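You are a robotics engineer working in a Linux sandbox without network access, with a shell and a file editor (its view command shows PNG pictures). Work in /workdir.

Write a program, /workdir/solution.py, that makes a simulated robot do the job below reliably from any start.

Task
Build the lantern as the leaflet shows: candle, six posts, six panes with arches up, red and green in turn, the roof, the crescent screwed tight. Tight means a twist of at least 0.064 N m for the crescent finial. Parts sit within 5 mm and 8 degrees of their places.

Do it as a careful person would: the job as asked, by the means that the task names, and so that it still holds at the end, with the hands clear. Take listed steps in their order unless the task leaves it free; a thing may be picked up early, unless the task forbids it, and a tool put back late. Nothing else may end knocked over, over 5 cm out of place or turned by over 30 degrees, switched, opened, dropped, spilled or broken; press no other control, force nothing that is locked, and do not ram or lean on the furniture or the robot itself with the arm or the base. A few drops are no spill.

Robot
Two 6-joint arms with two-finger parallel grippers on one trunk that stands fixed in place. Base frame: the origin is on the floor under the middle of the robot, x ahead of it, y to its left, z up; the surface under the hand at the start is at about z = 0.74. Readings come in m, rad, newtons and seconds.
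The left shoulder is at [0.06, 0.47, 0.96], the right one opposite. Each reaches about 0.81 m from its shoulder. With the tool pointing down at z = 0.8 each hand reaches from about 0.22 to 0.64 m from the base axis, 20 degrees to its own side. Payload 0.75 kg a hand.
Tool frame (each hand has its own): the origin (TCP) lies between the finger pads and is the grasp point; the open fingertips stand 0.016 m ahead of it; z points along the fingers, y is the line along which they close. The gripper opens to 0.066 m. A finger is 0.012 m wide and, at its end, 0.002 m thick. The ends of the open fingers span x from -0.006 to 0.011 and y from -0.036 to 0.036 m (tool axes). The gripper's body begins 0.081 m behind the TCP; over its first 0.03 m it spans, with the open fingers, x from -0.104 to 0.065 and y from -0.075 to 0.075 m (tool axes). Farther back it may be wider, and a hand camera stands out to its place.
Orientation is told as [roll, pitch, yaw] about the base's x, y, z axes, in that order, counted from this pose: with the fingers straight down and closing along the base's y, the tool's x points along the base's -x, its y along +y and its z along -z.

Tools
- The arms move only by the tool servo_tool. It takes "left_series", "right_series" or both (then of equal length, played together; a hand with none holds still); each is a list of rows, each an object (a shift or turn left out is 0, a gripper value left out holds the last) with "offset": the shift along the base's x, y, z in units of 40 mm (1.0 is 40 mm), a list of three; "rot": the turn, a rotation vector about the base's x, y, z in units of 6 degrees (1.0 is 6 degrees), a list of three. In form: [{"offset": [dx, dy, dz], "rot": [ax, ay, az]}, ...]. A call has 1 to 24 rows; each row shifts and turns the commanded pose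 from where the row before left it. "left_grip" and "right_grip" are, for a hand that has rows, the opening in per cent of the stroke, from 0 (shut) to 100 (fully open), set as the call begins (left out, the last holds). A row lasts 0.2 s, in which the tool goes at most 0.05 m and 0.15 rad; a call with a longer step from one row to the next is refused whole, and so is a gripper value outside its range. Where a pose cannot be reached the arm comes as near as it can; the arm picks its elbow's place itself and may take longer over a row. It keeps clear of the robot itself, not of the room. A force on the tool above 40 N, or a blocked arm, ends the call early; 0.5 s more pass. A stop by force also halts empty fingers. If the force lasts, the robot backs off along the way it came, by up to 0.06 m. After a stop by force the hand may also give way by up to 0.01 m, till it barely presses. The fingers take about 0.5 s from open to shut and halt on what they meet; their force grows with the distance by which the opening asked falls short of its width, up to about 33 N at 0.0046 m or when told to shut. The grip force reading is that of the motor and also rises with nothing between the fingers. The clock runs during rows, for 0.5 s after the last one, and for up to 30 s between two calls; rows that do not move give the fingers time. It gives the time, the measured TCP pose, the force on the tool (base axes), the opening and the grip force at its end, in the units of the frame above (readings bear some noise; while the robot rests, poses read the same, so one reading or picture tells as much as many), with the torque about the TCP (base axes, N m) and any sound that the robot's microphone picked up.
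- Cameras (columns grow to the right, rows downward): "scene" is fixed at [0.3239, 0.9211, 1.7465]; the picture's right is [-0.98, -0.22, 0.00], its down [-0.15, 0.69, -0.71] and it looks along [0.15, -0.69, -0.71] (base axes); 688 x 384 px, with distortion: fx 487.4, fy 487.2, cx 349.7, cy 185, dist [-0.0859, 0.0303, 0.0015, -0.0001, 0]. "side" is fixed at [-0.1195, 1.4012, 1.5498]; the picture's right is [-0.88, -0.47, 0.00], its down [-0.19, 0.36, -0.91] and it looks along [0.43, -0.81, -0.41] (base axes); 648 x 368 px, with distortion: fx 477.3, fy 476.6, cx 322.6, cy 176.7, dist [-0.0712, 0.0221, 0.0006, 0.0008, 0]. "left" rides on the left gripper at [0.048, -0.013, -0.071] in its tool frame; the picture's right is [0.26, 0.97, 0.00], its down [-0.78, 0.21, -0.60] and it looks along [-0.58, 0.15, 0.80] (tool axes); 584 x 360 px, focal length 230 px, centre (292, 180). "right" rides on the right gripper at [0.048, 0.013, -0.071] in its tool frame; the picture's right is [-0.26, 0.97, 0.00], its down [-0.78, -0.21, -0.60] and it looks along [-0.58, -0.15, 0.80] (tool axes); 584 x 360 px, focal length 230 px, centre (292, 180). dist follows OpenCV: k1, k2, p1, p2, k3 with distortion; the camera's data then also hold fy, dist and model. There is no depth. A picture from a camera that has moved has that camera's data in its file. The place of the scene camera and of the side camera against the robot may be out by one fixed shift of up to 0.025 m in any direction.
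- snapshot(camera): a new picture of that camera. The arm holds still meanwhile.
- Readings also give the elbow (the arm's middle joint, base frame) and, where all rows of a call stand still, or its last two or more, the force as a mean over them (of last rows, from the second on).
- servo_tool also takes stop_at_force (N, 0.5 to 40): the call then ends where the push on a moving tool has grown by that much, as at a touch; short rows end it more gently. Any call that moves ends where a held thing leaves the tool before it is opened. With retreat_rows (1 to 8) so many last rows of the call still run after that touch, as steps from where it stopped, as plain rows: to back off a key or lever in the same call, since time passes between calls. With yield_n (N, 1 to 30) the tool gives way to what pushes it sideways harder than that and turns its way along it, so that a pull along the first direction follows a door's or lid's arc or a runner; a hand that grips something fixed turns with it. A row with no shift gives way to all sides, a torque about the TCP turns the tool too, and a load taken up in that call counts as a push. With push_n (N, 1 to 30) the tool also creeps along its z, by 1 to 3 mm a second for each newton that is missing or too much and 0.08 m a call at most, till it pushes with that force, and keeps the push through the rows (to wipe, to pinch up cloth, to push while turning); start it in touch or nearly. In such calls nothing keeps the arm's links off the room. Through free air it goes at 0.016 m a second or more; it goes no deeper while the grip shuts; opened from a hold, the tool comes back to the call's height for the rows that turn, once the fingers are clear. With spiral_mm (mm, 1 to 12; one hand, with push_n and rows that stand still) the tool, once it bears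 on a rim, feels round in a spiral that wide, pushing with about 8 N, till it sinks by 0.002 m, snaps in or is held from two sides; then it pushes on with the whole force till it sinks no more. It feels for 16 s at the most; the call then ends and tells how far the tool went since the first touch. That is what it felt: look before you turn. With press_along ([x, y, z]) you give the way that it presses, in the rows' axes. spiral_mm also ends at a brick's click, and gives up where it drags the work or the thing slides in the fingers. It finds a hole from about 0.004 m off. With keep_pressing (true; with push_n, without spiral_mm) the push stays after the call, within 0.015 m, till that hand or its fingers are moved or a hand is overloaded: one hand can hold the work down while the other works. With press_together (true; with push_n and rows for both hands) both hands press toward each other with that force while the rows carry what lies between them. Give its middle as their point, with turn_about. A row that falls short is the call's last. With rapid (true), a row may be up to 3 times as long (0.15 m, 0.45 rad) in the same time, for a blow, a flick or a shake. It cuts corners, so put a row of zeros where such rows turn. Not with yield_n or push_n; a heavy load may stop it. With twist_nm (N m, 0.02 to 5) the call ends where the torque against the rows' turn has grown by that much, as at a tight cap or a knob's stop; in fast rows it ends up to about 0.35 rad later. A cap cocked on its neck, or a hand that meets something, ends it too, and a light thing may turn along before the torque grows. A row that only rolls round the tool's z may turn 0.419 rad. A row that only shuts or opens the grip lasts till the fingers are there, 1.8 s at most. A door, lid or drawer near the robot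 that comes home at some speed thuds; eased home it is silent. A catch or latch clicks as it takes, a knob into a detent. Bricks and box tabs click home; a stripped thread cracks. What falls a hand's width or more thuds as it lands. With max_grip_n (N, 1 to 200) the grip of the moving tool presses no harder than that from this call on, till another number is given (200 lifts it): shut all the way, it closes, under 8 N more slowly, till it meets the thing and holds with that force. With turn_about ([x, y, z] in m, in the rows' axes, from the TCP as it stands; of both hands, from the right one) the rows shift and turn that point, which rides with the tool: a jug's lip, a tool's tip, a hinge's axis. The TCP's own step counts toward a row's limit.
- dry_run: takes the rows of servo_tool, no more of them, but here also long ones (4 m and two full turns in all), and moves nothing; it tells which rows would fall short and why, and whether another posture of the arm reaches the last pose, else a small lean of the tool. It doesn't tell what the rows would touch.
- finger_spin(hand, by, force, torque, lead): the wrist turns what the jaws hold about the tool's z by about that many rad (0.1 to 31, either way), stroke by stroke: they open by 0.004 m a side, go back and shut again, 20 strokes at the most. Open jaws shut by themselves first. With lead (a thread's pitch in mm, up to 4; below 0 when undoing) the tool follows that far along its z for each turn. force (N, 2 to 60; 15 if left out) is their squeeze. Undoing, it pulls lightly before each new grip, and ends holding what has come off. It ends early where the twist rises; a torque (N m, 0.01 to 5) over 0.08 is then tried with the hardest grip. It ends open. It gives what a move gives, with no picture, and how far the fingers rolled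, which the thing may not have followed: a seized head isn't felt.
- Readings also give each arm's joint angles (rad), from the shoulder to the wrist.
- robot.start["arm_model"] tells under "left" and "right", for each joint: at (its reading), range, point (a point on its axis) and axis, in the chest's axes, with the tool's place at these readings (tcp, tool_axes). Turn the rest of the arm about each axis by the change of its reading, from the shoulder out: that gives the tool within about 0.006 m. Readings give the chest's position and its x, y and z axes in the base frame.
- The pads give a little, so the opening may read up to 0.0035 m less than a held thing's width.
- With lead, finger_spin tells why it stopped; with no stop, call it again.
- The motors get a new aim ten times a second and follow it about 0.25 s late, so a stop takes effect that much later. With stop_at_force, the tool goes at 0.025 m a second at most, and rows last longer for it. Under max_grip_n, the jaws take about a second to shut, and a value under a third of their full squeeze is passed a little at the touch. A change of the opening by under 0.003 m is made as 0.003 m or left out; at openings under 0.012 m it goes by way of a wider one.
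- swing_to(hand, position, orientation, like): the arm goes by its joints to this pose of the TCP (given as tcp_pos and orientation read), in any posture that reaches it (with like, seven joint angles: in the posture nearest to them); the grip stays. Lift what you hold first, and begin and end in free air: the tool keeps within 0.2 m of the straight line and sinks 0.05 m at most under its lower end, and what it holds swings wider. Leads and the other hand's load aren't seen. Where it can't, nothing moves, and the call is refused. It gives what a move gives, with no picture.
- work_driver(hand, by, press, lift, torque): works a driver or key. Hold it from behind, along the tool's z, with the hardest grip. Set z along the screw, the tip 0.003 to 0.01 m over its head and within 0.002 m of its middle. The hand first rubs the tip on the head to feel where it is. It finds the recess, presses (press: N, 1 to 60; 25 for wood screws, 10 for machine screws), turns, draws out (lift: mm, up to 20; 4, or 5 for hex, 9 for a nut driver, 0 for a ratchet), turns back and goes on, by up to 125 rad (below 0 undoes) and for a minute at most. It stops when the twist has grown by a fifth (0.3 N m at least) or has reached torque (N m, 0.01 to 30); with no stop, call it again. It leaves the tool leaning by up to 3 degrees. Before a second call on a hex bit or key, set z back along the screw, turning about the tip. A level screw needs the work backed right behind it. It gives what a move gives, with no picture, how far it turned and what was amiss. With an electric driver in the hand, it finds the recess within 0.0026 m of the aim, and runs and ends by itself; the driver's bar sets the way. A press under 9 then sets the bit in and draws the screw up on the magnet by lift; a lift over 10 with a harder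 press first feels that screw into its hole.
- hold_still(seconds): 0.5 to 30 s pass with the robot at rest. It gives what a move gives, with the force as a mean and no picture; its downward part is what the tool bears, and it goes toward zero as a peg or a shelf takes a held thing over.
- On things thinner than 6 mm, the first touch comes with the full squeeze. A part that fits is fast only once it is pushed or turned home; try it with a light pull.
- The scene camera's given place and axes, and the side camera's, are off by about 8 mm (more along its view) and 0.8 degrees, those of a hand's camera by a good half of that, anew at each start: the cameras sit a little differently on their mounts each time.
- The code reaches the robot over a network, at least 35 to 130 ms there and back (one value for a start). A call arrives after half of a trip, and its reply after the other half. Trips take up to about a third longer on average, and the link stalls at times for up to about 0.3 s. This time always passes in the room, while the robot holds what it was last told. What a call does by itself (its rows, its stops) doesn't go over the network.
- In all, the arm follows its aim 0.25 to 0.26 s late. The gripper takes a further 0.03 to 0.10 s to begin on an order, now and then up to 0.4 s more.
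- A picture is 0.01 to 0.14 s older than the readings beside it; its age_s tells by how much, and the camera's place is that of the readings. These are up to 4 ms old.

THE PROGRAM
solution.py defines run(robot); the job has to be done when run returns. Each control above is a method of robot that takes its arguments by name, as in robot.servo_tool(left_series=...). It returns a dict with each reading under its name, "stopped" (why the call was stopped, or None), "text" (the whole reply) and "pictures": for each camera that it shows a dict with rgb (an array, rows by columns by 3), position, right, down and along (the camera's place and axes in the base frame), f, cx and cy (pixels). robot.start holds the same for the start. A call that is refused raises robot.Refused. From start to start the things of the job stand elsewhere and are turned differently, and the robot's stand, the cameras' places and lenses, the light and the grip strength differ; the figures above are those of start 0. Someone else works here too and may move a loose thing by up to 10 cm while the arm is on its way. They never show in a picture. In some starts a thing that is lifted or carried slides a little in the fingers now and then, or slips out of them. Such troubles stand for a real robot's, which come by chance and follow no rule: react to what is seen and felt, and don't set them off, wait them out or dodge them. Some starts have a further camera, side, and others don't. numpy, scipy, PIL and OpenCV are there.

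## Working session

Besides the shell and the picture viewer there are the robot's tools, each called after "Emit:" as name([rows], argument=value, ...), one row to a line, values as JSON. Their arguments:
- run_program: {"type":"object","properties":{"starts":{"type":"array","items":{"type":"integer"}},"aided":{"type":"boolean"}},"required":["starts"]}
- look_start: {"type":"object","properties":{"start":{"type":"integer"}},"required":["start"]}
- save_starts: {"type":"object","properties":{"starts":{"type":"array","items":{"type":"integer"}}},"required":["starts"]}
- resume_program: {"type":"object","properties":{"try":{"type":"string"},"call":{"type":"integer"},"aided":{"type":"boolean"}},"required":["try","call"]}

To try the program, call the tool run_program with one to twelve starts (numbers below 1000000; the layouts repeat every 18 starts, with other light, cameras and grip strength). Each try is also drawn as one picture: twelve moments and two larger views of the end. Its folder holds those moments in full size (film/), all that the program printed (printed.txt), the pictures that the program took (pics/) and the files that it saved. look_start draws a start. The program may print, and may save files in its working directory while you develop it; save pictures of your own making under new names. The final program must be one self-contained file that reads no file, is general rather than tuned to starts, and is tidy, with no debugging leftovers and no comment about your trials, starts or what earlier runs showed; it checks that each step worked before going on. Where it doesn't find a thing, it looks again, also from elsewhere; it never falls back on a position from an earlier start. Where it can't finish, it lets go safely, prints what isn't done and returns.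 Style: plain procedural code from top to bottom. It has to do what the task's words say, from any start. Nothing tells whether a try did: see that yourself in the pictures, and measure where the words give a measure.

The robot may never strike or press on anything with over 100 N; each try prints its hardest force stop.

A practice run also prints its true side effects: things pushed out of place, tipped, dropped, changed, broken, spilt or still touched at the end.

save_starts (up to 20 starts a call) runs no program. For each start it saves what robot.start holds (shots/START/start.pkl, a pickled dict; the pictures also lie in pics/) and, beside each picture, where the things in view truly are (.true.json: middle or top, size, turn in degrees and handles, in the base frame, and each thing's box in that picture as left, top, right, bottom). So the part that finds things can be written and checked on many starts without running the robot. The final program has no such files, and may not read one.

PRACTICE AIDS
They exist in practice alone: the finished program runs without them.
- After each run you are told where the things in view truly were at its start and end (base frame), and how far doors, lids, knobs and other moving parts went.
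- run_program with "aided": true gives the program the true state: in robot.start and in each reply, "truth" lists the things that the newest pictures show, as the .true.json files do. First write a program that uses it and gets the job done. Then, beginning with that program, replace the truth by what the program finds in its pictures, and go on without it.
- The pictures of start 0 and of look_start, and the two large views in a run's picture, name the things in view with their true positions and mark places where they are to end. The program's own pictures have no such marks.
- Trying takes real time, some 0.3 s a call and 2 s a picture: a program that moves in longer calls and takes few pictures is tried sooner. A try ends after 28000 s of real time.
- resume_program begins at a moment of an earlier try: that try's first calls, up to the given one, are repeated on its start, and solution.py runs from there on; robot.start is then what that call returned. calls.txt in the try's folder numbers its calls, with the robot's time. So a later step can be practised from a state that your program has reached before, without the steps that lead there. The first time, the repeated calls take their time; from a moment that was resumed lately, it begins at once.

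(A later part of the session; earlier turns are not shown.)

```bash
cd /workdir; ls runs | tail -25 | tr '\n' ' '; echo; grep -h "TROUBLE\|STOPPED\|Traceback\|SOUND" runs/038*/log.txt | cut -c1-200; for l in 0 0.07 0.2; do echo "lean $l"; grep -h "BENCH $l " runs/038*/log.txt | awk '{for(i=1;i<=NF;i++) if($i=="OK"||$i=="BAD") print $i,$(i+1)}' | sort | uniq -c | tr '\n' ';'; echo; done; grep -h "BENCH" runs/038*/log.txt | sed 's/.*BENCH //' | sort -s -k1,1 | grep -v "OK 0" | cut -c1-230
```

```text
032_start2 033_start0 033_start10 033_start11 033_start17 033_start3 033_start5 034_start23 034_start29 035_start36 035_start39 035_start41 035_start54 035_start57 035_start59 035_start72 035_start75 035_start77 038_start83 038_start85 038_start89 038_start90 038_start91 038_start95 038_start98 
[ 112.0 c70] TROUBLE install the candle does not go into its seat
[ 651.9 c569] TROUBLE the left arm cannot go straight there
[ 137.5 c91] TROUBLE install the candle does not go into its seat
lean 0
      3 BAD 6;     34 OK 0;      1 OK 3;      2 OK 4;      1 OK 6;
lean 0.07
      5 BAD 6;     25 OK 0;      1 OK 1;      6 OK 2;      2 OK 3;      1 OK 5;      1 OK 6;
lean 0.2
      1 BAD 5;      8 BAD 6;     27 OK 0;      1 OK 1;      2 OK 2;      2 OK 3;      1 OK 6;
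0 l e2.0 s-1 BAD 6 H11.8/26.6 11.0/21.3 9.3/17.6 6.3/16.7 0.7/16.2 (7) x0.7 L0.8/16.1 l-0.8/15.1 c-4.1/14.8 d-4.0/14.8 d-4.9/14.5 d-1.6/14.7 d-6.4/14.7 d-1.3/14.5 d-8.7/14.4 => [-1.37  8.89 15.12]
0 l e1.3 s1 OK 3 H12.4/27.3 9.9/19.6 7.7/14.5 6.7/16.4 0.8/15.9 (9) x0.5 L0.9/15.8 l0.1/15.9 c1.3/14.5 d2.9/14.7 d-1.3/12.4 d0.2/8.4 f-0.2/2.7 => [-0.45 -0.23  2.6 ]
0 l e1.4 s-1 OK 4 H12.4/28.3 9.6/20.9 9.1/18.3 6.3/16.8 0.1/16.3 (9) x1.1 L0.0/16.5 l0.3/16.6 c-4.2/14.5 d-1.8/14.7 d-4.9/14.4 d1.1/12.3 d-2.7/7.6 f-0.8/3.8 => [-0.08  0.88  3.22]
0 l e1.6 s-1 OK 4 H11.6/26.6 10.6/20.2 9.4/16.9 6.8/17.0 0.6/15.3 (6) x-0.1 L0.7/15.1 l-0.8/15.7 c-2.1/14.6 d-2.0/14.7 d-2.7/14.6 d-1.4/14.8 d-1.1/10.2 f-0.9/5.8 => [0.06 1.03 5.82]
0 l e1.8 s-1 OK 6 H11.9/23.7 10.7/20.8 9.2/16.7 6.3/17.8 0.8/16.0 (6) x0.2 L0.7/16.6 l-0.6/17.3 c-3.2/14.2 d-2.4/13.9 d-4.2/13.9 d-0.4/13.7 d-6.0/13.8 d2.2/12.5 d-1.9/7.2 f-1.2/4.0 => [0.87 0.75 4.68]
0 l e1.7 s-1 BAD 6 H11.6/27.3 10.8/20.1 8.9/16.9 6.4/18.8 0.3/15.7 (8) x-0.4 L0.7/15.9 l-0.9/16.0 c-3.6/14.7 d-2.0/14.4 d-3.6/14.8 d-0.7/14.7 d-4.5/14.6 d-0.6/14.3 d-5.9/14.6 => [-0.84  5.77 14.57]
0 l e1.6 s1 BAD 6 H11.8/27.9 9.8/20.9 10.4/17.2 7.0/17.0 0.9/15.5 (6) x0.4 L0.4/15.5 l0.0/15.9 c-4.6/15.1 d-2.9/15.1 d-5.1/14.8 d-1.4/14.9 d-5.1/14.6 d-0.9/14.5 d-8.0/14.5 => [-0.7  -7.9  14.84]
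0.07 l e2.1 s1 OK 3 H12.5/27.4 10.6/21.2 8.5/17.4 6.0/16.3 4.0/15.1 (9) x0.3 c3.5/13.8 c2.0/13.7 c0.2/13.5 u-0.7/13.9 d1.6/14.1 d-1.7/12.1 d1.0/9.5 f0.3/4.1 => [0.69 0.45 4.46]
0.07 l e1.8 s1 OK 5 H11.1/28.5 7.9/21.0 10.4/17.1 6.0/18.0 3.3/15.3 (12) x0.6 c2.7/14.9 c2.7/15.1 c1.2/14.9 u1.3/15.3 d3.3/15.2 d1.8/15.3 d2.9/15.3 d-0.1/14.9 d1.8/10.5 f0.5/5.9 => [0.66 0.14 5.35]
0.07 l e1.6 s1 BAD 6 H12.0/26.6 11.1/20.3 8.8/16.1 5.6/17.1 3.7/15.9 (8) x0.2 c3.5/14.5 c2.2/14.3 c-0.2/14.1 u-1.4/14.6 d1.4/14.6 d0.2/14.6 d1.8/14.5 d-2.0/14.3 d1.7/14.5 d-3.8/14.5 => [ 1.15 -3.36 14.6 ]
0.07 l e1.6 s-1 BAD 6 H11.7/28.8 10.2/21.3 9.0/18.1 6.9/16.2 3.7/15.6 (7) x0.1 c3.1/14.9 c1.1/14.6 c0.1/14.6 u0.3/14.9 d2.0/15.2 d0.5/15.0 d2.2/14.8 d-0.3/14.8 d2.9/14.8 d-1.6/14.8 => [-1.87  1.59 14.59]
0.07 l e1.3 s-1 OK 2 H12.3/27.7 9.8/21.0 10.3/18.4 7.2/18.3 5.0/15.6 (9) x0.4 c3.8/14.9 c1.7/15.1 c-0.9/13.6 u-1.2/15.0 d0.1/15.1 d-0.5/10.2 f0.4/4.9 => [-0.54 -0.08  4.58]
0.07 r e1.2 s1 OK 2 H12.7/27.0 9.6/21.4 10.7/14.9 6.3/17.6 3.2/14.8 (11) x1.4 c4.0/14.1 c3.3/14.0 c2.5/13.7 u0.9/13.6 d0.7/12.5 d0.6/8.3 f0.8/3.7 => [0.89 0.52 2.74]
0.07 l e1.6 s1 OK 6 H12.3/28.3 10.8/21.1 9.5/17.6 6.2/16.2 5.0/15.9 (5) x0.3 c1.6/15.5 c-0.1/15.4 c-3.3/15.0 u-3.1/15.4 d-0.8/15.5 d-4.7/15.1 d0.7/15.5 d-7.0/14.8 d1.0/15.2 d-2.4/4.9 f-0.4/0.9 => [ 0.18 -0.05  0.67]
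0.07 l e1.6 s1 OK 2 H12.6/26.6 11.4/21.4 9.6/16.6 6.7/17.2 4.3/15.2 (7) x0.4 c3.4/14.7 c1.7/14.1 c0.1/14.2 u-0.2/14.1 d1.0/14.2 d-0.9/9.1 f-0.8/3.7 => [ 1.09 -0.72  3.9 ]
0.07 l e1.2 s1 BAD 6 H11.3/26.5 10.3/21.6 9.8/16.8 6.2/17.1 4.4/17.1 (7) x0.0 c5.9/14.2 c5.0/14.4 c2.8/14.2 u3.3/14.0 d4.6/14.1 d2.4/13.9 d5.2/14.1 d2.3/13.9 d8.0/14.0 d1.1/13.7 => [-1.16  0.8  14.07]
0.07 l e1.8 s-1 BAD 6 H12.4/27.4 10.5/22.1 9.7/16.6 6.0/16.1 5.1/16.8 (4) x-0.3 c3.5/14.9 c2.0/14.6 c-0.1/14.6 u0.4/15.5 d2.2/15.1 d-0.4/15.1 d1.8/15.1 d-0.8/15.1 d3.1/15.1 d-1.6/14.8 => [-1.41  1.55 15.11]
0.07 l e1.9 s1 BAD 6 H12.2/27.4 11.2/21.2 9.7/17.6 5.4/16.2 3.6/16.2 (6) x0.5 c1.0/14.7 c0.1/14.6 c-2.1/14.3 u-3.2/14.5 d0.5/14.8 d-2.1/14.6 d0.1/14.5 d-4.8/14.2 d1.3/14.2 d-7.3/13.9 => [ 2.48 -7.09 14.99]
0.07 l e1.4 s-1 OK 3 H12.5/27.6 10.2/21.0 9.0/16.5 7.0/16.5 3.7/15.9 (9) x0.2 c4.0/14.4 c1.5/14.4 c-0.9/12.9 u0.1/14.7 d2.0/14.4 d-0.4/14.7 d1.5/8.5 f-0.1/2.2 => [0.62 0.33 2.05]
0.07 l e1.8 s-1 OK 2 H12.7/26.6 10.8/20.1 9.0/16.7 7.0/16.8 3.8/16.2 (6) x0.2 c2.7/13.8 c0.0/13.4 c-1.1/13.2 u-1.5/13.4 d1.5/13.7 d-0.1/8.5 f-0.1/4.7 => [ 0.14 -0.02  4.64]
0.07 l e1.8 s1 OK 2 H11.6/25.6 10.9/20.3 9.8/15.2 8.0/16.2 4.4/16.3 (9) x-0.5 c3.3/14.8 c2.1/14.6 c0.1/14.4 u-0.2/14.7 d1.5/14.9 d-1.6/10.3 f-1.1/4.2 => [ 1.44 -0.91  3.93]
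0.07 l e1.1 s-1 OK 1 H11.2/29.2 10.7/22.3 8.9/16.7 6.0/16.8 5.3/16.7 (8) x0.3 c5.7/15.1 c2.9/14.5 c-1.7/13.1 u-0.4/15.0 d0.8/6.9 f0.2/3.5 => [1.57 0.05 2.77]
0.07 l e1.7 s1 OK 2 H12.4/27.0 10.6/21.0 10.1/17.9 6.5/17.7 4.6/16.1 (7) x-0.5 c3.4/14.5 c2.4/14.7 c1.4/14.6 u1.2/14.7 d1.5/14.7 d-0.9/10.9 f-0.5/4.2 => [ 0.42 -0.52  4.31]
0.2 l e1.7 s-1 OK 3 H12.4/25.8 10.6/20.6 9.8/17.0 7.3/17.5 6.1/17.0 (11) x-0.1 c5.8/13.5 c5.8/13.8 c4.3/14.8 u-0.8/13.8 u-0.6/14.7 d0.9/14.8 d-4.1/14.0 d-2.6/5.3 f-2.8/2.4 => [0.26 2.48 2.03]
0.2 l e2.0 s-1 BAD 6 H11.4/28.3 10.8/22.2 9.7/16.7 5.7/16.7 4.6/16.2 (5) x0.4 c2.5/14.3 c1.6/14.3 c-0.9/13.5 u-1.6/13.8 u-1.9/14.4 d0.4/14.6 d-1.1/14.4 d1.6/14.5 d-2.3/14.4 d2.0/14.5 d-6.0/14.0 => [-0.73  5.93 14.88]
0.2 l e1.7 s1 BAD 6 H11.9/29.2 10.8/21.6 9.2/18.4 5.8/17.3 5.0/16.2 (6) x-0.1 c3.0/15.0 c1.4/14.6 c0.2/14.2 u-0.7/14.4 u-0.1/14.9 d1.6/15.0 d0.7/15.1 d2.0/15.3 d-0.1/15.1 d2.2/15.1 d-1.6/14.8 => [-0.97 -1.67 14.83]
0.2 l e1.6 s-1 BAD 6 H11.6/27.4 11.4/21.3 10.4/16.1 6.0/17.8 4.1/15.8 (9) x-0.6 c3.5/15.0 c0.8/14.4 c0.3/14.2 u-0.3/14.3 u-0.0/14.7 d1.5/14.9 d0.6/14.8 d2.1/14.8 d-0.9/14.9 d2.6/15.1 d-1.9/14.9 => [-4.36  1.62 15.58]
0.2 l e1.4 s-1 OK 6 H12.2/26.0 11.5/21.2 8.7/16.9 6.0/17.2 3.8/15.5 (8) x0.5 c2.4/14.0 c2.7/14.0 c1.0/13.8 u-1.3/14.3 u-1.4/14.0 d0.5/14.1 d-0.5/14.3 d2.1/14.4 d-0.9/14.4 d2.0/14.3 d-1.6/11.0 f0.7/6.8 => [ 0.19 -0.57  7.  ]
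0.2 l e1.7 s-1 OK 2 H12.8/27.9 11.2/21.3 9.7/17.0 6.1/16.7 4.6/16.8 (7) x-0.1 c3.4/14.1 c3.5/14.2 c2.7/14.2 u-1.3/13.7 u-1.4/14.3 d0.2/14.1 d-0.9/8.2 f-0.5/2.6 => [0.86 0.36 2.53]
0.2 l e1.6 s1 BAD 6 H12.2/25.6 11.1/20.5 8.1/16.3 6.2/16.7 4.7/16.4 (9) x-0.6 c2.9/14.7 c1.2/14.5 c0.5/14.4 u0.5/14.6 u1.0/14.8 d3.2/14.7 d1.4/14.9 d2.5/14.7 d0.2/14.7 d3.2/14.4 d-1.4/14.5 => [ 0.21 -1.62 15.11]
0.2 l e1.8 s-1 BAD 6 H11.7/27.0 10.5/21.9 9.2/17.9 6.7/17.3 4.5/16.4 (4) x0.2 c2.4/14.9 c1.0/14.4 c-0.8/14.0 u-0.2/14.4 u0.1/15.1 d2.2/15.4 d0.4/15.3 d2.1/15.2 d-0.7/14.8 d3.4/15.1 d-2.3/14.5 => [-1.56  2.12 15.12]
0.2 l e1.9 s1 BAD 6 H13.5/26.4 11.2/20.7 9.1/19.0 6.9/17.8 4.0/16.4 (9) x-0.5 c3.6/14.8 c1.8/14.4 c-1.1/13.6 u-1.0/13.9 u-1.3/14.3 d2.3/14.5 d-1.1/14.4 d2.0/14.4 d-3.3/14.3 d2.7/14.4 d-6.0/13.7 => [ 2.04 -5.88 14.52]
0.2 l e1.7 s1 OK 3 H12.5/28.4 9.5/21.4 9.1/16.7 6.7/16.3 4.2/15.7 (8) x0.1 c3.5/14.8 c2.4/15.1 c0.6/14.3 u0.8/14.9 u1.9/15.0 d3.3/15.1 d-2.0/13.7 d0.7/7.6 f-0.0/3.4 => [ 0.82 -0.18  3.05]
0.2 l e1.6 s-1 BAD 6 H10.9/24.9 8.6/22.4 9.0/16.6 5.5/16.7 5.8/17.6 (11) x-1.0 c4.2/14.7 c4.3/14.7 c3.2/14.6 u4.0/15.1 u4.1/15.2 d5.3/15.4 d1.8/15.2 d3.3/15.6 d1.2/15.1 d4.8/15.5 d-1.8/14.1 => [ 0.12  1.23 14.38]
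0.2 l e1.8 s1 BAD 6 H10.8/25.8 9.7/20.8 10.1/16.2 6.2/17.7 4.3/15.5 (11) x0.7 c3.7/15.1 c2.8/14.8 c1.7/14.7 u1.4/14.8 u1.5/14.7 d2.9/14.8 d1.0/15.0 d2.1/14.7 d0.7/15.0 d5.9/15.0 d2.9/9.0 f3.9/4.7 => [2.5  4.4  4.56]
0.2 l e1.5 s-1 BAD 5 H12.4/27.9 10.8/20.2 11.0/17.3 8.1/15.4 6.8/16.4 (10) x1.2 c6.1/14.9 c6.4/14.4 c6.5/14.2 u-4.9/12.8 u-5.5/13.6 d-4.6/13.9 d-7.7/14.0 d-5.4/13.1 d-7.1/12.8 d-4.3/7.8 f-4.7/3.9 => [1.2  4.35 4.26]
0.2 l e1.7 s1 OK 2 H11.9/27.2 10.3/22.1 8.7/19.2 6.6/16.5 4.1/16.6 (10) x0.3 c2.8/14.9 c1.3/14.1 c0.4/14.1 u0.1/14.7 u1.1/14.9 d1.8/15.3 d-0.5/9.6 f-0.0/5.1 => [ 0.11 -0.09  4.81]
0.2 l e0.9 s-1 OK 1 H11.2/27.3 10.3/20.8 9.7/17.8 5.1/16.3 3.5/16.2 (7) x-0.3 c4.3/14.5 c1.9/14.2 c-1.5/11.9 u-1.9/14.4 u-1.0/14.2 d-0.8/6.9 f-1.3/3.6 => [1.22 0.88 3.68]
```

```bash
cd /workdir; ls; wc -l src/*; cat dev/build.py; cat src/10_geometry* src/20_shapes*
```

```text
dev
pics
runs
shots
solution.py
src
start0
tmp
   128 src/10_geometry.py
   304 src/20_shapes.py
   172 src/30_belief.py
   217 src/40_vision.py
   182 src/50_motion.py
   139 src/55_paths.py
    70 src/60_views.py
   230 src/62_search.py
   127 src/65_grips.py
   114 src/70_handling.py
   285 src/80_steps.py
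   177 src/85_screw.py
    71 src/90_run.py
  2216 total
import sys,glob
s=''.join(open(f).read() for f in sorted(glob.glob('/workdir/src/[0-9]*.py'))).rstrip()+'\n'
for f in sys.argv[1:]: s+='\n\n'+open('/workdir/dev/'+f+'.py').read()
compile(s,'solution.py','exec'); open('/workdir/solution.py','w').write(s)
"""Builds the lantern: candle, six posts, six panes, the roof and the crescent.

The hand cameras fit edge models of the parts to their pictures. One Kalman filter takes these
fits and keeps the poses of all parts together with the errors of the arms' own readings.
Every step is planned from that belief, looked at before it is done and checked afterwards.
Lengths are in metres and angles in radians; a pose is a 4 x 4 matrix.
"""
from contextlib import suppress
from functools import lru_cache
from itertools import islice, product
from types import SimpleNamespace

import cv2
import numpy as np
from scipy.sparse.csgraph import dijkstra
from scipy.spatial.transform import Rotation

# ---------------------------------------------------------------- poses

X, Y, Z = np.eye(3)


def turn(vector):
    return cv2.Rodrigues(np.asarray(vector, float))[0]


def turn_vector(matrix):
    return Rotation.from_matrix(matrix).as_rotvec()


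def pose(place=(0, 0, 0), axes=np.eye(3)):
    result = np.eye(4)
    result[:3, 3] = place
    result[:3, :3] = axes
    return result


def shift(x=0.0, y=0.0, z=0.0):
    return pose((x, y, z))


def spin(axis, angle):
    return pose(axes=turn(axis * angle))


def inverse(frame):
    return pose(-frame[:3, :3].T @ frame[:3, 3], frame[:3, :3].T)


def apply(frame, points):
    return points @ frame[:3, :3].T + frame[:3, 3]


def from_step(step):
    """The pose of a step: three shifts and a rotation vector."""
    return pose(step[:3], turn(step[3:]))


def to_step(frame):
    return np.r_[frame[:3, 3], turn_vector(frame[:3, :3])]


def adjoint(frame):
    """Turns small steps in the frame's own axes into steps in its parent's axes."""
    result = np.zeros((6, 6))
    result[:3, :3] = result[3:, 3:] = frame[:3, :3]
    result[:3, 3:] = np.cross(frame[:3, 3], frame[:3, :3].T).T
    return result


def length(vectors):
    return np.linalg.norm(vectors, axis=-1)


def unit(vectors):
    return vectors / np.maximum(length(vectors), 1e-12)[..., None]


def heading(vector):
    return np.arctan2(vector[1], vector[0])


def wrap(angle, period=2 * np.pi):
    return (angle + period / 2) % period - period / 2


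# ---------------------------------------------------------------- arm kinematics

HANDS = ("left", "right")
SIDE = {"left": 1, "right": -1}
OTHER = {"left": "right", "right": "left"}
SHOULDER = {hand: np.array([0.06, 0.47 * SIDE[hand], 0.96]) for hand in HANDS}
LINKS = np.array([[0, 0, 0], [0, 0, 0], [0.06, 0, 0.3], [0, 0, 0.2], [0, 0, 0.1], [0, 0, 0]])
JOINT_AXES = np.array([Z, Y, Y, Z, Y, Z])
UPPER_ARM, FOREARM, WRIST_TO_TCP = np.hypot(0.06, 0.3), 0.3, 0.1997


def arm_chain(hand, joints):
    """The tool's pose, and a point on each joint's axis with that axis."""
    place, axes, points, directions = SHOULDER[hand], np.eye(3), [], []
    for link, axis, angle in zip(LINKS, JOINT_AXES, joints):
        place = place + axes @ link
        points.append(place)
        directions.append(axes @ axis)
        axes = axes @ turn(axis * angle)
    return pose(place + WRIST_TO_TCP * axes[:, 2], axes), np.array(points), np.array(directions)


def arm_joints(hand, tool):
    """The joint angles for a tool pose, elbow up; out of reach, those of the stretched arm."""
    wrist = tool[:3, 3] - WRIST_TO_TCP * tool[:3, 2] - SHOULDER[hand]
    crank = np.arctan2(0.06, 0.3)
    bend = np.arccos(np.clip((wrist @ wrist - UPPER_ARM ** 2 - FOREARM ** 2) / (2 * UPPER_ARM * FOREARM), -1, 1))
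    shoulder = (np.arctan2(length(wrist[:2]), wrist[2]) - crank
                - np.arctan2(FOREARM * np.sin(bend), UPPER_ARM + FOREARM * np.cos(bend)))
    rest = (turn(Z * heading(wrist)) @ turn(Y * (shoulder + bend + crank))).T @ tool[:3, :3]
    return np.array([heading(wrist), shoulder, bend + crank, heading(rest[:, 2]),
                     np.arccos(np.clip(rest[2, 2], -1, 1)), np.arctan2(rest[2, 1], -rest[2, 0])])


def camera_mount(hand):
    """The hand camera as drawn, in the tool's frame."""
    side = SIDE[hand]
    along = unit(np.array([-0.5769, 0.1528 * side, 0.8024]))
    down = unit(np.cross(along, [0.256 * side, 0.9666, 0]))
    return pose((0.048, -0.0127 * side, -0.071), np.c_[np.cross(down, along), down, along])


# ---------------------------------------------------------------- shapes of the things
# A shape has edge points to match, round walls whose outline depends on the viewpoint,
# and convex solids that hide what lies behind them.

POST_RADIUS, POST_LENGTH = 0.006, 0.115
PANE_WIDTH, PANE_THICKNESS, PANE_HEIGHT = 0.047, 0.003, 0.112
SOCKET_CIRCLE, BASE_FLOOR, WELL_TOP, SLOT_TOP, SOCKET_TOP = 0.068, 0.012, 0.0187, 0.0255, 0.0316
SLOT_CIRCLE = SOCKET_CIRCLE * np.cos(np.pi / 6)
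RACK_FLOOR = 0.008
CANDLE_RADIUS, CANDLE_HEIGHT = 0.019, 0.0467
KNOB_RADIUS, KNOB_TOP, STUD_TOP = 0.0126, 0.078, 0.088
NUT_RADIUS, NUT_HEIGHT = 0.0132, 0.0118

# What a thing's colour adds to the background's, as a direction in red, green and blue.
CONTRAST = {"brass": (0.6, 0.4, -1.0), "white": (0.8, 0.4, -0.2), "wax": (0, 0, 0), "black": (-0.5, -0.5, -0.5),
            "red": (0.5, -0.4, -0.7), "green": (-0.3, 0.3, -0.8)}
DARKER = (-1.0, -1.0, -1.0)


def new_shape(colour):
    return SimpleNamespace(colour=colour, edges=[], rounds=[], solids=[])


def corners(radius, z, count=6, centre=(0, 0)):
    angles = np.arange(count) * 2 * np.pi / count
    return np.c_[centre[0] + radius * np.cos(angles), centre[1] + radius * np.sin(angles), np.full(count, z)]


def rectangle(x0, x1, y0, y1, z):
    return np.array([[x0, y0, z], [x1, y0, z], [x1, y1, z], [x0, y1, z]])


def add_points(shape, points, along, contrast=(0, 0, 0), normal=Z):
    """Adds edge points; contrast is the change of colour toward their left, seen from the normal's side."""
    along = np.broadcast_to(along, points.shape)
    shape.edges.append(np.c_[points, along, np.cross(normal, along), np.broadcast_to(contrast, points.shape)])


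def add_edge(shape, start, end, spacing=0.005, **look):
    count = max(1, round(length(end - start) / spacing))
    add_points(shape, start + np.outer((np.arange(count) + 0.5) / count, end - start), unit(end - start), **look)


def add_outline(shape, outline, spacing=0.005, **look):
    for start, end in zip(outline, np.roll(outline, -1, axis=0)):
        add_edge(shape, start, end, spacing, **look)


def add_circle(shape, radius, z, count=20, centre=(0, 0), **look):
    add_points(shape, corners(radius, z, count, centre), np.cross(Z, corners(1, 0, count)), **look)


def add_solid(shape, lower, upper):
    """Adds the convex solid between two outlines that run anticlockwise as seen from the upper one."""
    up = np.cross(lower[1] - lower[0], lower[2] - lower[1])
    normals = unit(np.vstack([np.cross(np.roll(lower, -1, axis=0) - lower, upper - lower), up, -up]))
    planes = np.c_[normals, -(normals * np.vstack([lower, upper[0], lower[0]])).sum(1)]
    shape.solids.append((planes, np.vstack([lower, upper])))


def add_block(shape, lower, upper, spacing=0.005):
    """Adds a solid with all its edges."""
    add_solid(shape, lower, upper)
    add_outline(shape, lower, spacing)
    add_outline(shape, upper, spacing)
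    for start, end in zip(lower, upper):
        add_edge(shape, start, end, spacing)


def add_round(shape, radius, z0, z1, centre=(0, 0), top_radius=None, spacing=0.004):
    """Adds an upright cylinder or cone."""
    top_radius = top_radius or radius
    count = max(2, round((z1 - z0) / spacing))
    for part in (np.arange(count) + 0.5) / count:
        shape.rounds.append((*centre, z0 + part * (z1 - z0), radius + part * (top_radius - radius),
                             (top_radius - radius) / (z1 - z0)))
    add_solid(shape, corners(radius, z0, 12, centre), corners(top_radius, z1, 12, centre))


def finish(shape):
    """Packs a shape into arrays, with a cloud of surface points and a sphere round it all."""
    shape.edges = np.vstack(shape.edges or [np.zeros((0, 12))])
    shape.rounds = np.array(shape.rounds).reshape(-1, 5)
    most = max(len(planes) for planes, _ in shape.solids)
    shape.planes = np.array([np.resize(planes, (most, 4)) for planes, _ in shape.solids], np.float32)
    cloud = []
    for _, ends in shape.solids:
        lower, upper = np.split(ends, 2)
        for start, end in zip(np.vstack([lower, lower, upper]), np.vstack([upper, np.roll(lower, 1, 0), np.roll(upper, 1, 0)])):
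            cloud.append(np.linspace(start, end, 1 + int(np.ceil(length(end - start) / 0.006))))
    cloud = np.vstack(cloud)
    shape.cloud = cloud[np.unique(np.round(cloud / 0.003), axis=0, return_index=True)[1]]
    shape.vertices = np.vstack([ends for _, ends in shape.solids])
    shape.centre = (cloud.min(0) + cloud.max(0)) / 2
    shape.radius = length(cloud - shape.centre).max()
    return shape


def socket_pose(index):
    return spin(Z, index * np.pi / 3) @ shift(SOCKET_CIRCLE, 0, BASE_FLOOR)


def slot_pose(index):
    """Where a pane stands in the base: its x runs along the slot, its y across."""
    return spin(Z, (index + 0.5) * np.pi / 3) @ shift(SLOT_CIRCLE, 0, BASE_FLOOR) @ spin(Z, np.pi / 2)


def base_shape():
    shape = new_shape("brass")
    levels = [corners(*level) for level in ((0.094, 0), (0.094, 0.0045), (0.089, 0.0075), (0.089, BASE_FLOOR))]
    for level in levels:
        add_outline(shape, level, 0.007)
    for lower, upper in zip(levels, levels[1:]):
        add_solid(shape, lower, upper)
    for index in range(6):
        centre = socket_pose(index)[:2, 3]
        add_round(shape, 0.0096, BASE_FLOOR, 0.031, centre, spacing=0.005)
        add_circle(shape, 0.0096, SOCKET_TOP, 16, centre)
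        add_circle(shape, POST_RADIUS, 0.031, 16, centre, contrast=DARKER)
        for wall in (slot_pose(index), slot_pose(index) @ spin(Z, np.pi)):
            lower, upper = (apply(wall, rectangle(-0.023, 0.023, 0.0016, 0.0046, z)) for z in (0, SLOT_TOP - BASE_FLOOR))
            add_solid(shape, lower, upper)
            add_edge(shape, upper[1], upper[0], 0.007, contrast=DARKER)
            add_edge(shape, upper[2], upper[3], 0.007)
            add_edge(shape, lower[2], lower[3], 0.007)
    add_solid(shape, corners(0.0228, BASE_FLOOR, 12), corners(0.0228, WELL_TOP, 12))
    add_circle(shape, 0.0206, WELL_TOP, 28)
    add_circle(shape, 0.023, WELL_TOP, 28)
    add_circle(shape, 0.0228, BASE_FLOOR, 28)
    return finish(shape)


def post_shape():
    shape = new_shape("brass")
    add_round(shape, POST_RADIUS, 0, POST_LENGTH)
    add_circle(shape, POST_RADIUS - 0.0003, 0.0003, 16)
    add_circle(shape, POST_RADIUS - 0.0003, POST_LENGTH - 0.0003, 24)
    return finish(shape)


def star(radius, height):
    return corners(1, 0, 16) * np.tile([radius, 0.56 * radius], 8)[:, None] + Y * height


def pane_shape(colour):
    """The pane's x runs along its width; both faces show two stars under an arch, in gold."""
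    shape = new_shape(colour)
    x, y = PANE_WIDTH / 2, PANE_THICKNESS / 2
    add_block(shape, rectangle(-x, x, -y, y, 0), rectangle(-x, x, -y, y, PANE_HEIGHT))
    gold = np.array({"red": (0.0, 1.0, 0.0), "green": (1.0, 0.0, 0.0)}[colour])
    half = np.array([[16.55, 12.1, 0], [16.55, 72, 0], [15.3, 79.9, 0], [10.8, 86.6, 0], [3, 92.1, 0], [0, 98.6, 0]]) / 1000
    arch = np.vstack([half, half[-2::-1] * (-1, 1, 1)])
    frame = np.array([[19.6, 84, 0], [19.6, 108, 0], [-19.6, 108, 0], [-19.6, 84, 0]]) / 1000
    for face in (spin(X, np.pi / 2) @ shift(z=y), spin(Z, np.pi) @ spin(X, np.pi / 2) @ shift(z=y)):
        for outline, contrast in ((star(0.0108, 0.065), gold), (star(0.0061, 0.0336), gold), (arch, -gold)):
            add_outline(shape, apply(face, outline), contrast=contrast, normal=face[:3, 2])
        for start, end in zip(frame, frame[1:]):
            add_edge(shape, apply(face, start), apply(face, end), contrast=-gold, normal=face[:3, 2])
    return finish(shape)


def candle_shape():
    shape = new_shape("wax")
    add_round(shape, CANDLE_RADIUS, 0, CANDLE_HEIGHT)
    add_circle(shape, CANDLE_RADIUS, 0, 32)
    add_circle(shape, 0.0185, CANDLE_HEIGHT, 32)
    add_circle(shape, 0.0148, CANDLE_HEIGHT, 24)
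    add_solid(shape, corners(0.004, CANDLE_HEIGHT), corners(0.0025, 0.066))
    return finish(shape)


def roof_shape():
    shape = new_shape("brass")
    add_block(shape, corners(0.0845, 0), corners(0.0845, 0.0164))
    tiers = [corners(*tier) for tier in ((0.07, 0.0164), (0.064, 0.0323), (0.046, 0.0485), (0.016, 0.0605))]
    for lower, upper in zip(tiers, tiers[1:]):
        add_solid(shape, lower, upper)
        add_outline(shape, lower)
        for start, end in zip(lower, upper):
            add_edge(shape, start, end)
    add_round(shape, KNOB_RADIUS, 0.0605, KNOB_TOP, spacing=0.002)
    add_circle(shape, KNOB_RADIUS, KNOB_TOP, 28)
    add_circle(shape, KNOB_RADIUS, 0.0605, 20)
    add_round(shape, 0.003, KNOB_TOP, STUD_TOP, spacing=0.002)
    add_circle(shape, 0.003, STUD_TOP, 10)
    return finish(shape)


def finial_shape():
    """The nut's hole is at the origin; the crescent lies in the plane y = 0."""
    shape = new_shape("brass")
    add_round(shape, NUT_RADIUS, 0, NUT_HEIGHT, spacing=0.002)
    add_circle(shape, NUT_RADIUS, 0, 32)
    add_circle(shape, 0.003, 0, 12, contrast=DARKER)
    add_circle(shape, NUT_RADIUS, NUT_HEIGHT, 32)
    add_round(shape, 0.0112, NUT_HEIGHT, 0.0195, top_radius=0.0034, spacing=0.002)
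    add_round(shape, 0.0034, 0.0195, 0.0217, spacing=0.002)
    centre, hollow = Z * 0.0388, Z * 0.0441
    angles = np.linspace(-2.5, 2.5, 13)
    outer = centre + 0.0171 * np.c_[np.sin(angles), 0 * angles, -np.cos(angles)]
    inner = hollow + 0.0127 * unit(outer - hollow)
    for index in range(12):
        piece = np.array([outer[index], outer[index + 1], inner[index + 1], inner[index]])
        add_solid(shape, piece + Y * 0.0015, piece - Y * 0.0015)
        for face in (piece + Y * 0.0015, piece - Y * 0.0015):
            add_edge(shape, face[0], face[1], 0.003)
            add_edge(shape, face[2], face[3], 0.003)
    return finish(shape)


POST_PLACES = [shift(x, y, RACK_FLOOR) for x in (-0.03, 0.03) for y in (-0.06, 0, 0.06)]
PANE_PLACES = [shift(x, y, RACK_FLOOR) @ spin(Z, np.pi / 2) for y in (-0.0425, 0.0425) for x in (-0.075, 0, 0.075)]


def post_rack_shape():
    shape = new_shape("white")
    add_block(shape, *(rectangle(-0.05, 0.05, -0.08, 0.08, z) for z in (0, RACK_FLOOR)))
    for place in POST_PLACES:
        add_round(shape, 0.01, RACK_FLOOR, 0.026, place[:2, 3], spacing=0.01)
        add_circle(shape, 0.01, 0.026, 10, place[:2, 3])
    return finish(shape)


def pane_rack_shape():
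    shape = new_shape("white")
    add_block(shape, *(rectangle(-0.0947, 0.0947, -0.075, 0.075, z) for z in (0, RACK_FLOOR)))
    for place in PANE_PLACES:
        lower, upper = (apply(place, rectangle(-0.025, 0.025, -0.004, 0.004, z)) for z in (0, 0.016))
        add_solid(shape, lower, upper)
        add_outline(shape, upper, 0.01)
    return finish(shape)


def add_box(shape, x0, x1, y0, y1, z0, z1):
    add_solid(shape, rectangle(x0, x1, y0, y1, z0), rectangle(x0, x1, y0, y1, z1))


@lru_cache(maxsize=None)
def fingers_shape(opening):
    """Both fingers in the tool's frame."""
    shape = new_shape("black")
    for side in (1, -1):
        root, tip, knuckle, carriage = (
            ((outline + Y * opening / 2) * (1, side, 1))[::side]
            for outline in (rectangle(-0.0248, 0.0215, 0.0058, 0.031, -0.05), rectangle(-0.0015, 0.0088, 0, 0.0002, 0.0159),
                            rectangle(-0.024, 0.03, 0.005, 0.033, -0.047), rectangle(-0.028, 0.038, 0.002, 0.036, -0.082)))
        add_solid(shape, root, tip)
        add_solid(shape, carriage, knuckle)
        add_edge(shape, tip[0], tip[1], 0.001)
        for start, end in zip(root, tip):
            if start[0] > 0 or abs(start[1]) < opening / 2 + 0.01:
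                add_edge(shape, 0.6 * start + 0.4 * end, end, 0.002)
    return finish(shape)


def palm_shape():
    """The gripper behind its fingers: rail, camera, the housing opposite, and wrist."""
    shape = new_shape("black")
    add_box(shape, -0.034, 0.036, -0.076, 0.076, -0.12, -0.081)
    add_box(shape, 0.036, 0.068, -0.026, 0.026, -0.095, -0.066)
    add_box(shape, -0.118, -0.034, -0.028, 0.028, -0.15, -0.081)
    add_box(shape, -0.036, 0.036, -0.036, 0.036, -0.23, -0.12)
    return finish(shape)


def turning_palm_shape():
    """The room that the gripper needs to turn about its fingers."""
    shape = new_shape("black")
    add_solid(shape, corners(0.125, -0.15, 12), corners(0.125, -0.081, 12))
    add_solid(shape, corners(0.075, -0.081, 12), corners(0.075, -0.05, 12))
    add_box(shape, -0.036, 0.036, -0.036, 0.036, -0.23, -0.15)
    return finish(shape)


def limb_shape():
    shape = new_shape("black")
    add_box(shape, -0.035, 0.035, -0.035, 0.035, -0.03, 0.33)
    return finish(shape)


def stand_shape():
    """The beam that carries both arms."""
    shape = new_shape("black")
    add_box(shape, 0.05, 0.215, -0.62, 0.62, 0.78, 0.835)
    return finish(shape)


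def leaflet_shape():
    """The room kept free for the leaflet, behind the mat's far edge."""
    shape = new_shape("white")
    add_solid(shape, rectangle(0.04, 0.2, -0.4, 0.4, 0), rectangle(0.09, 0.2, -0.4, 0.4, 0.25))
    return finish(shape)


def all_shapes():
    return {"base": base_shape(), "post": post_shape(), "red pane": pane_shape("red"), "green pane": pane_shape("green"),
            "candle": candle_shape(), "roof": roof_shape(), "crescent": finial_shape(),
            "post rack": post_rack_shape(), "pane rack": pane_rack_shape(), "palm": palm_shape(),
            "turning palm": turning_palm_shape(), "limb": limb_shape(), "stand": stand_shape(), "leaflet": leaflet_shape()}


SHAPES = all_shapes()
```

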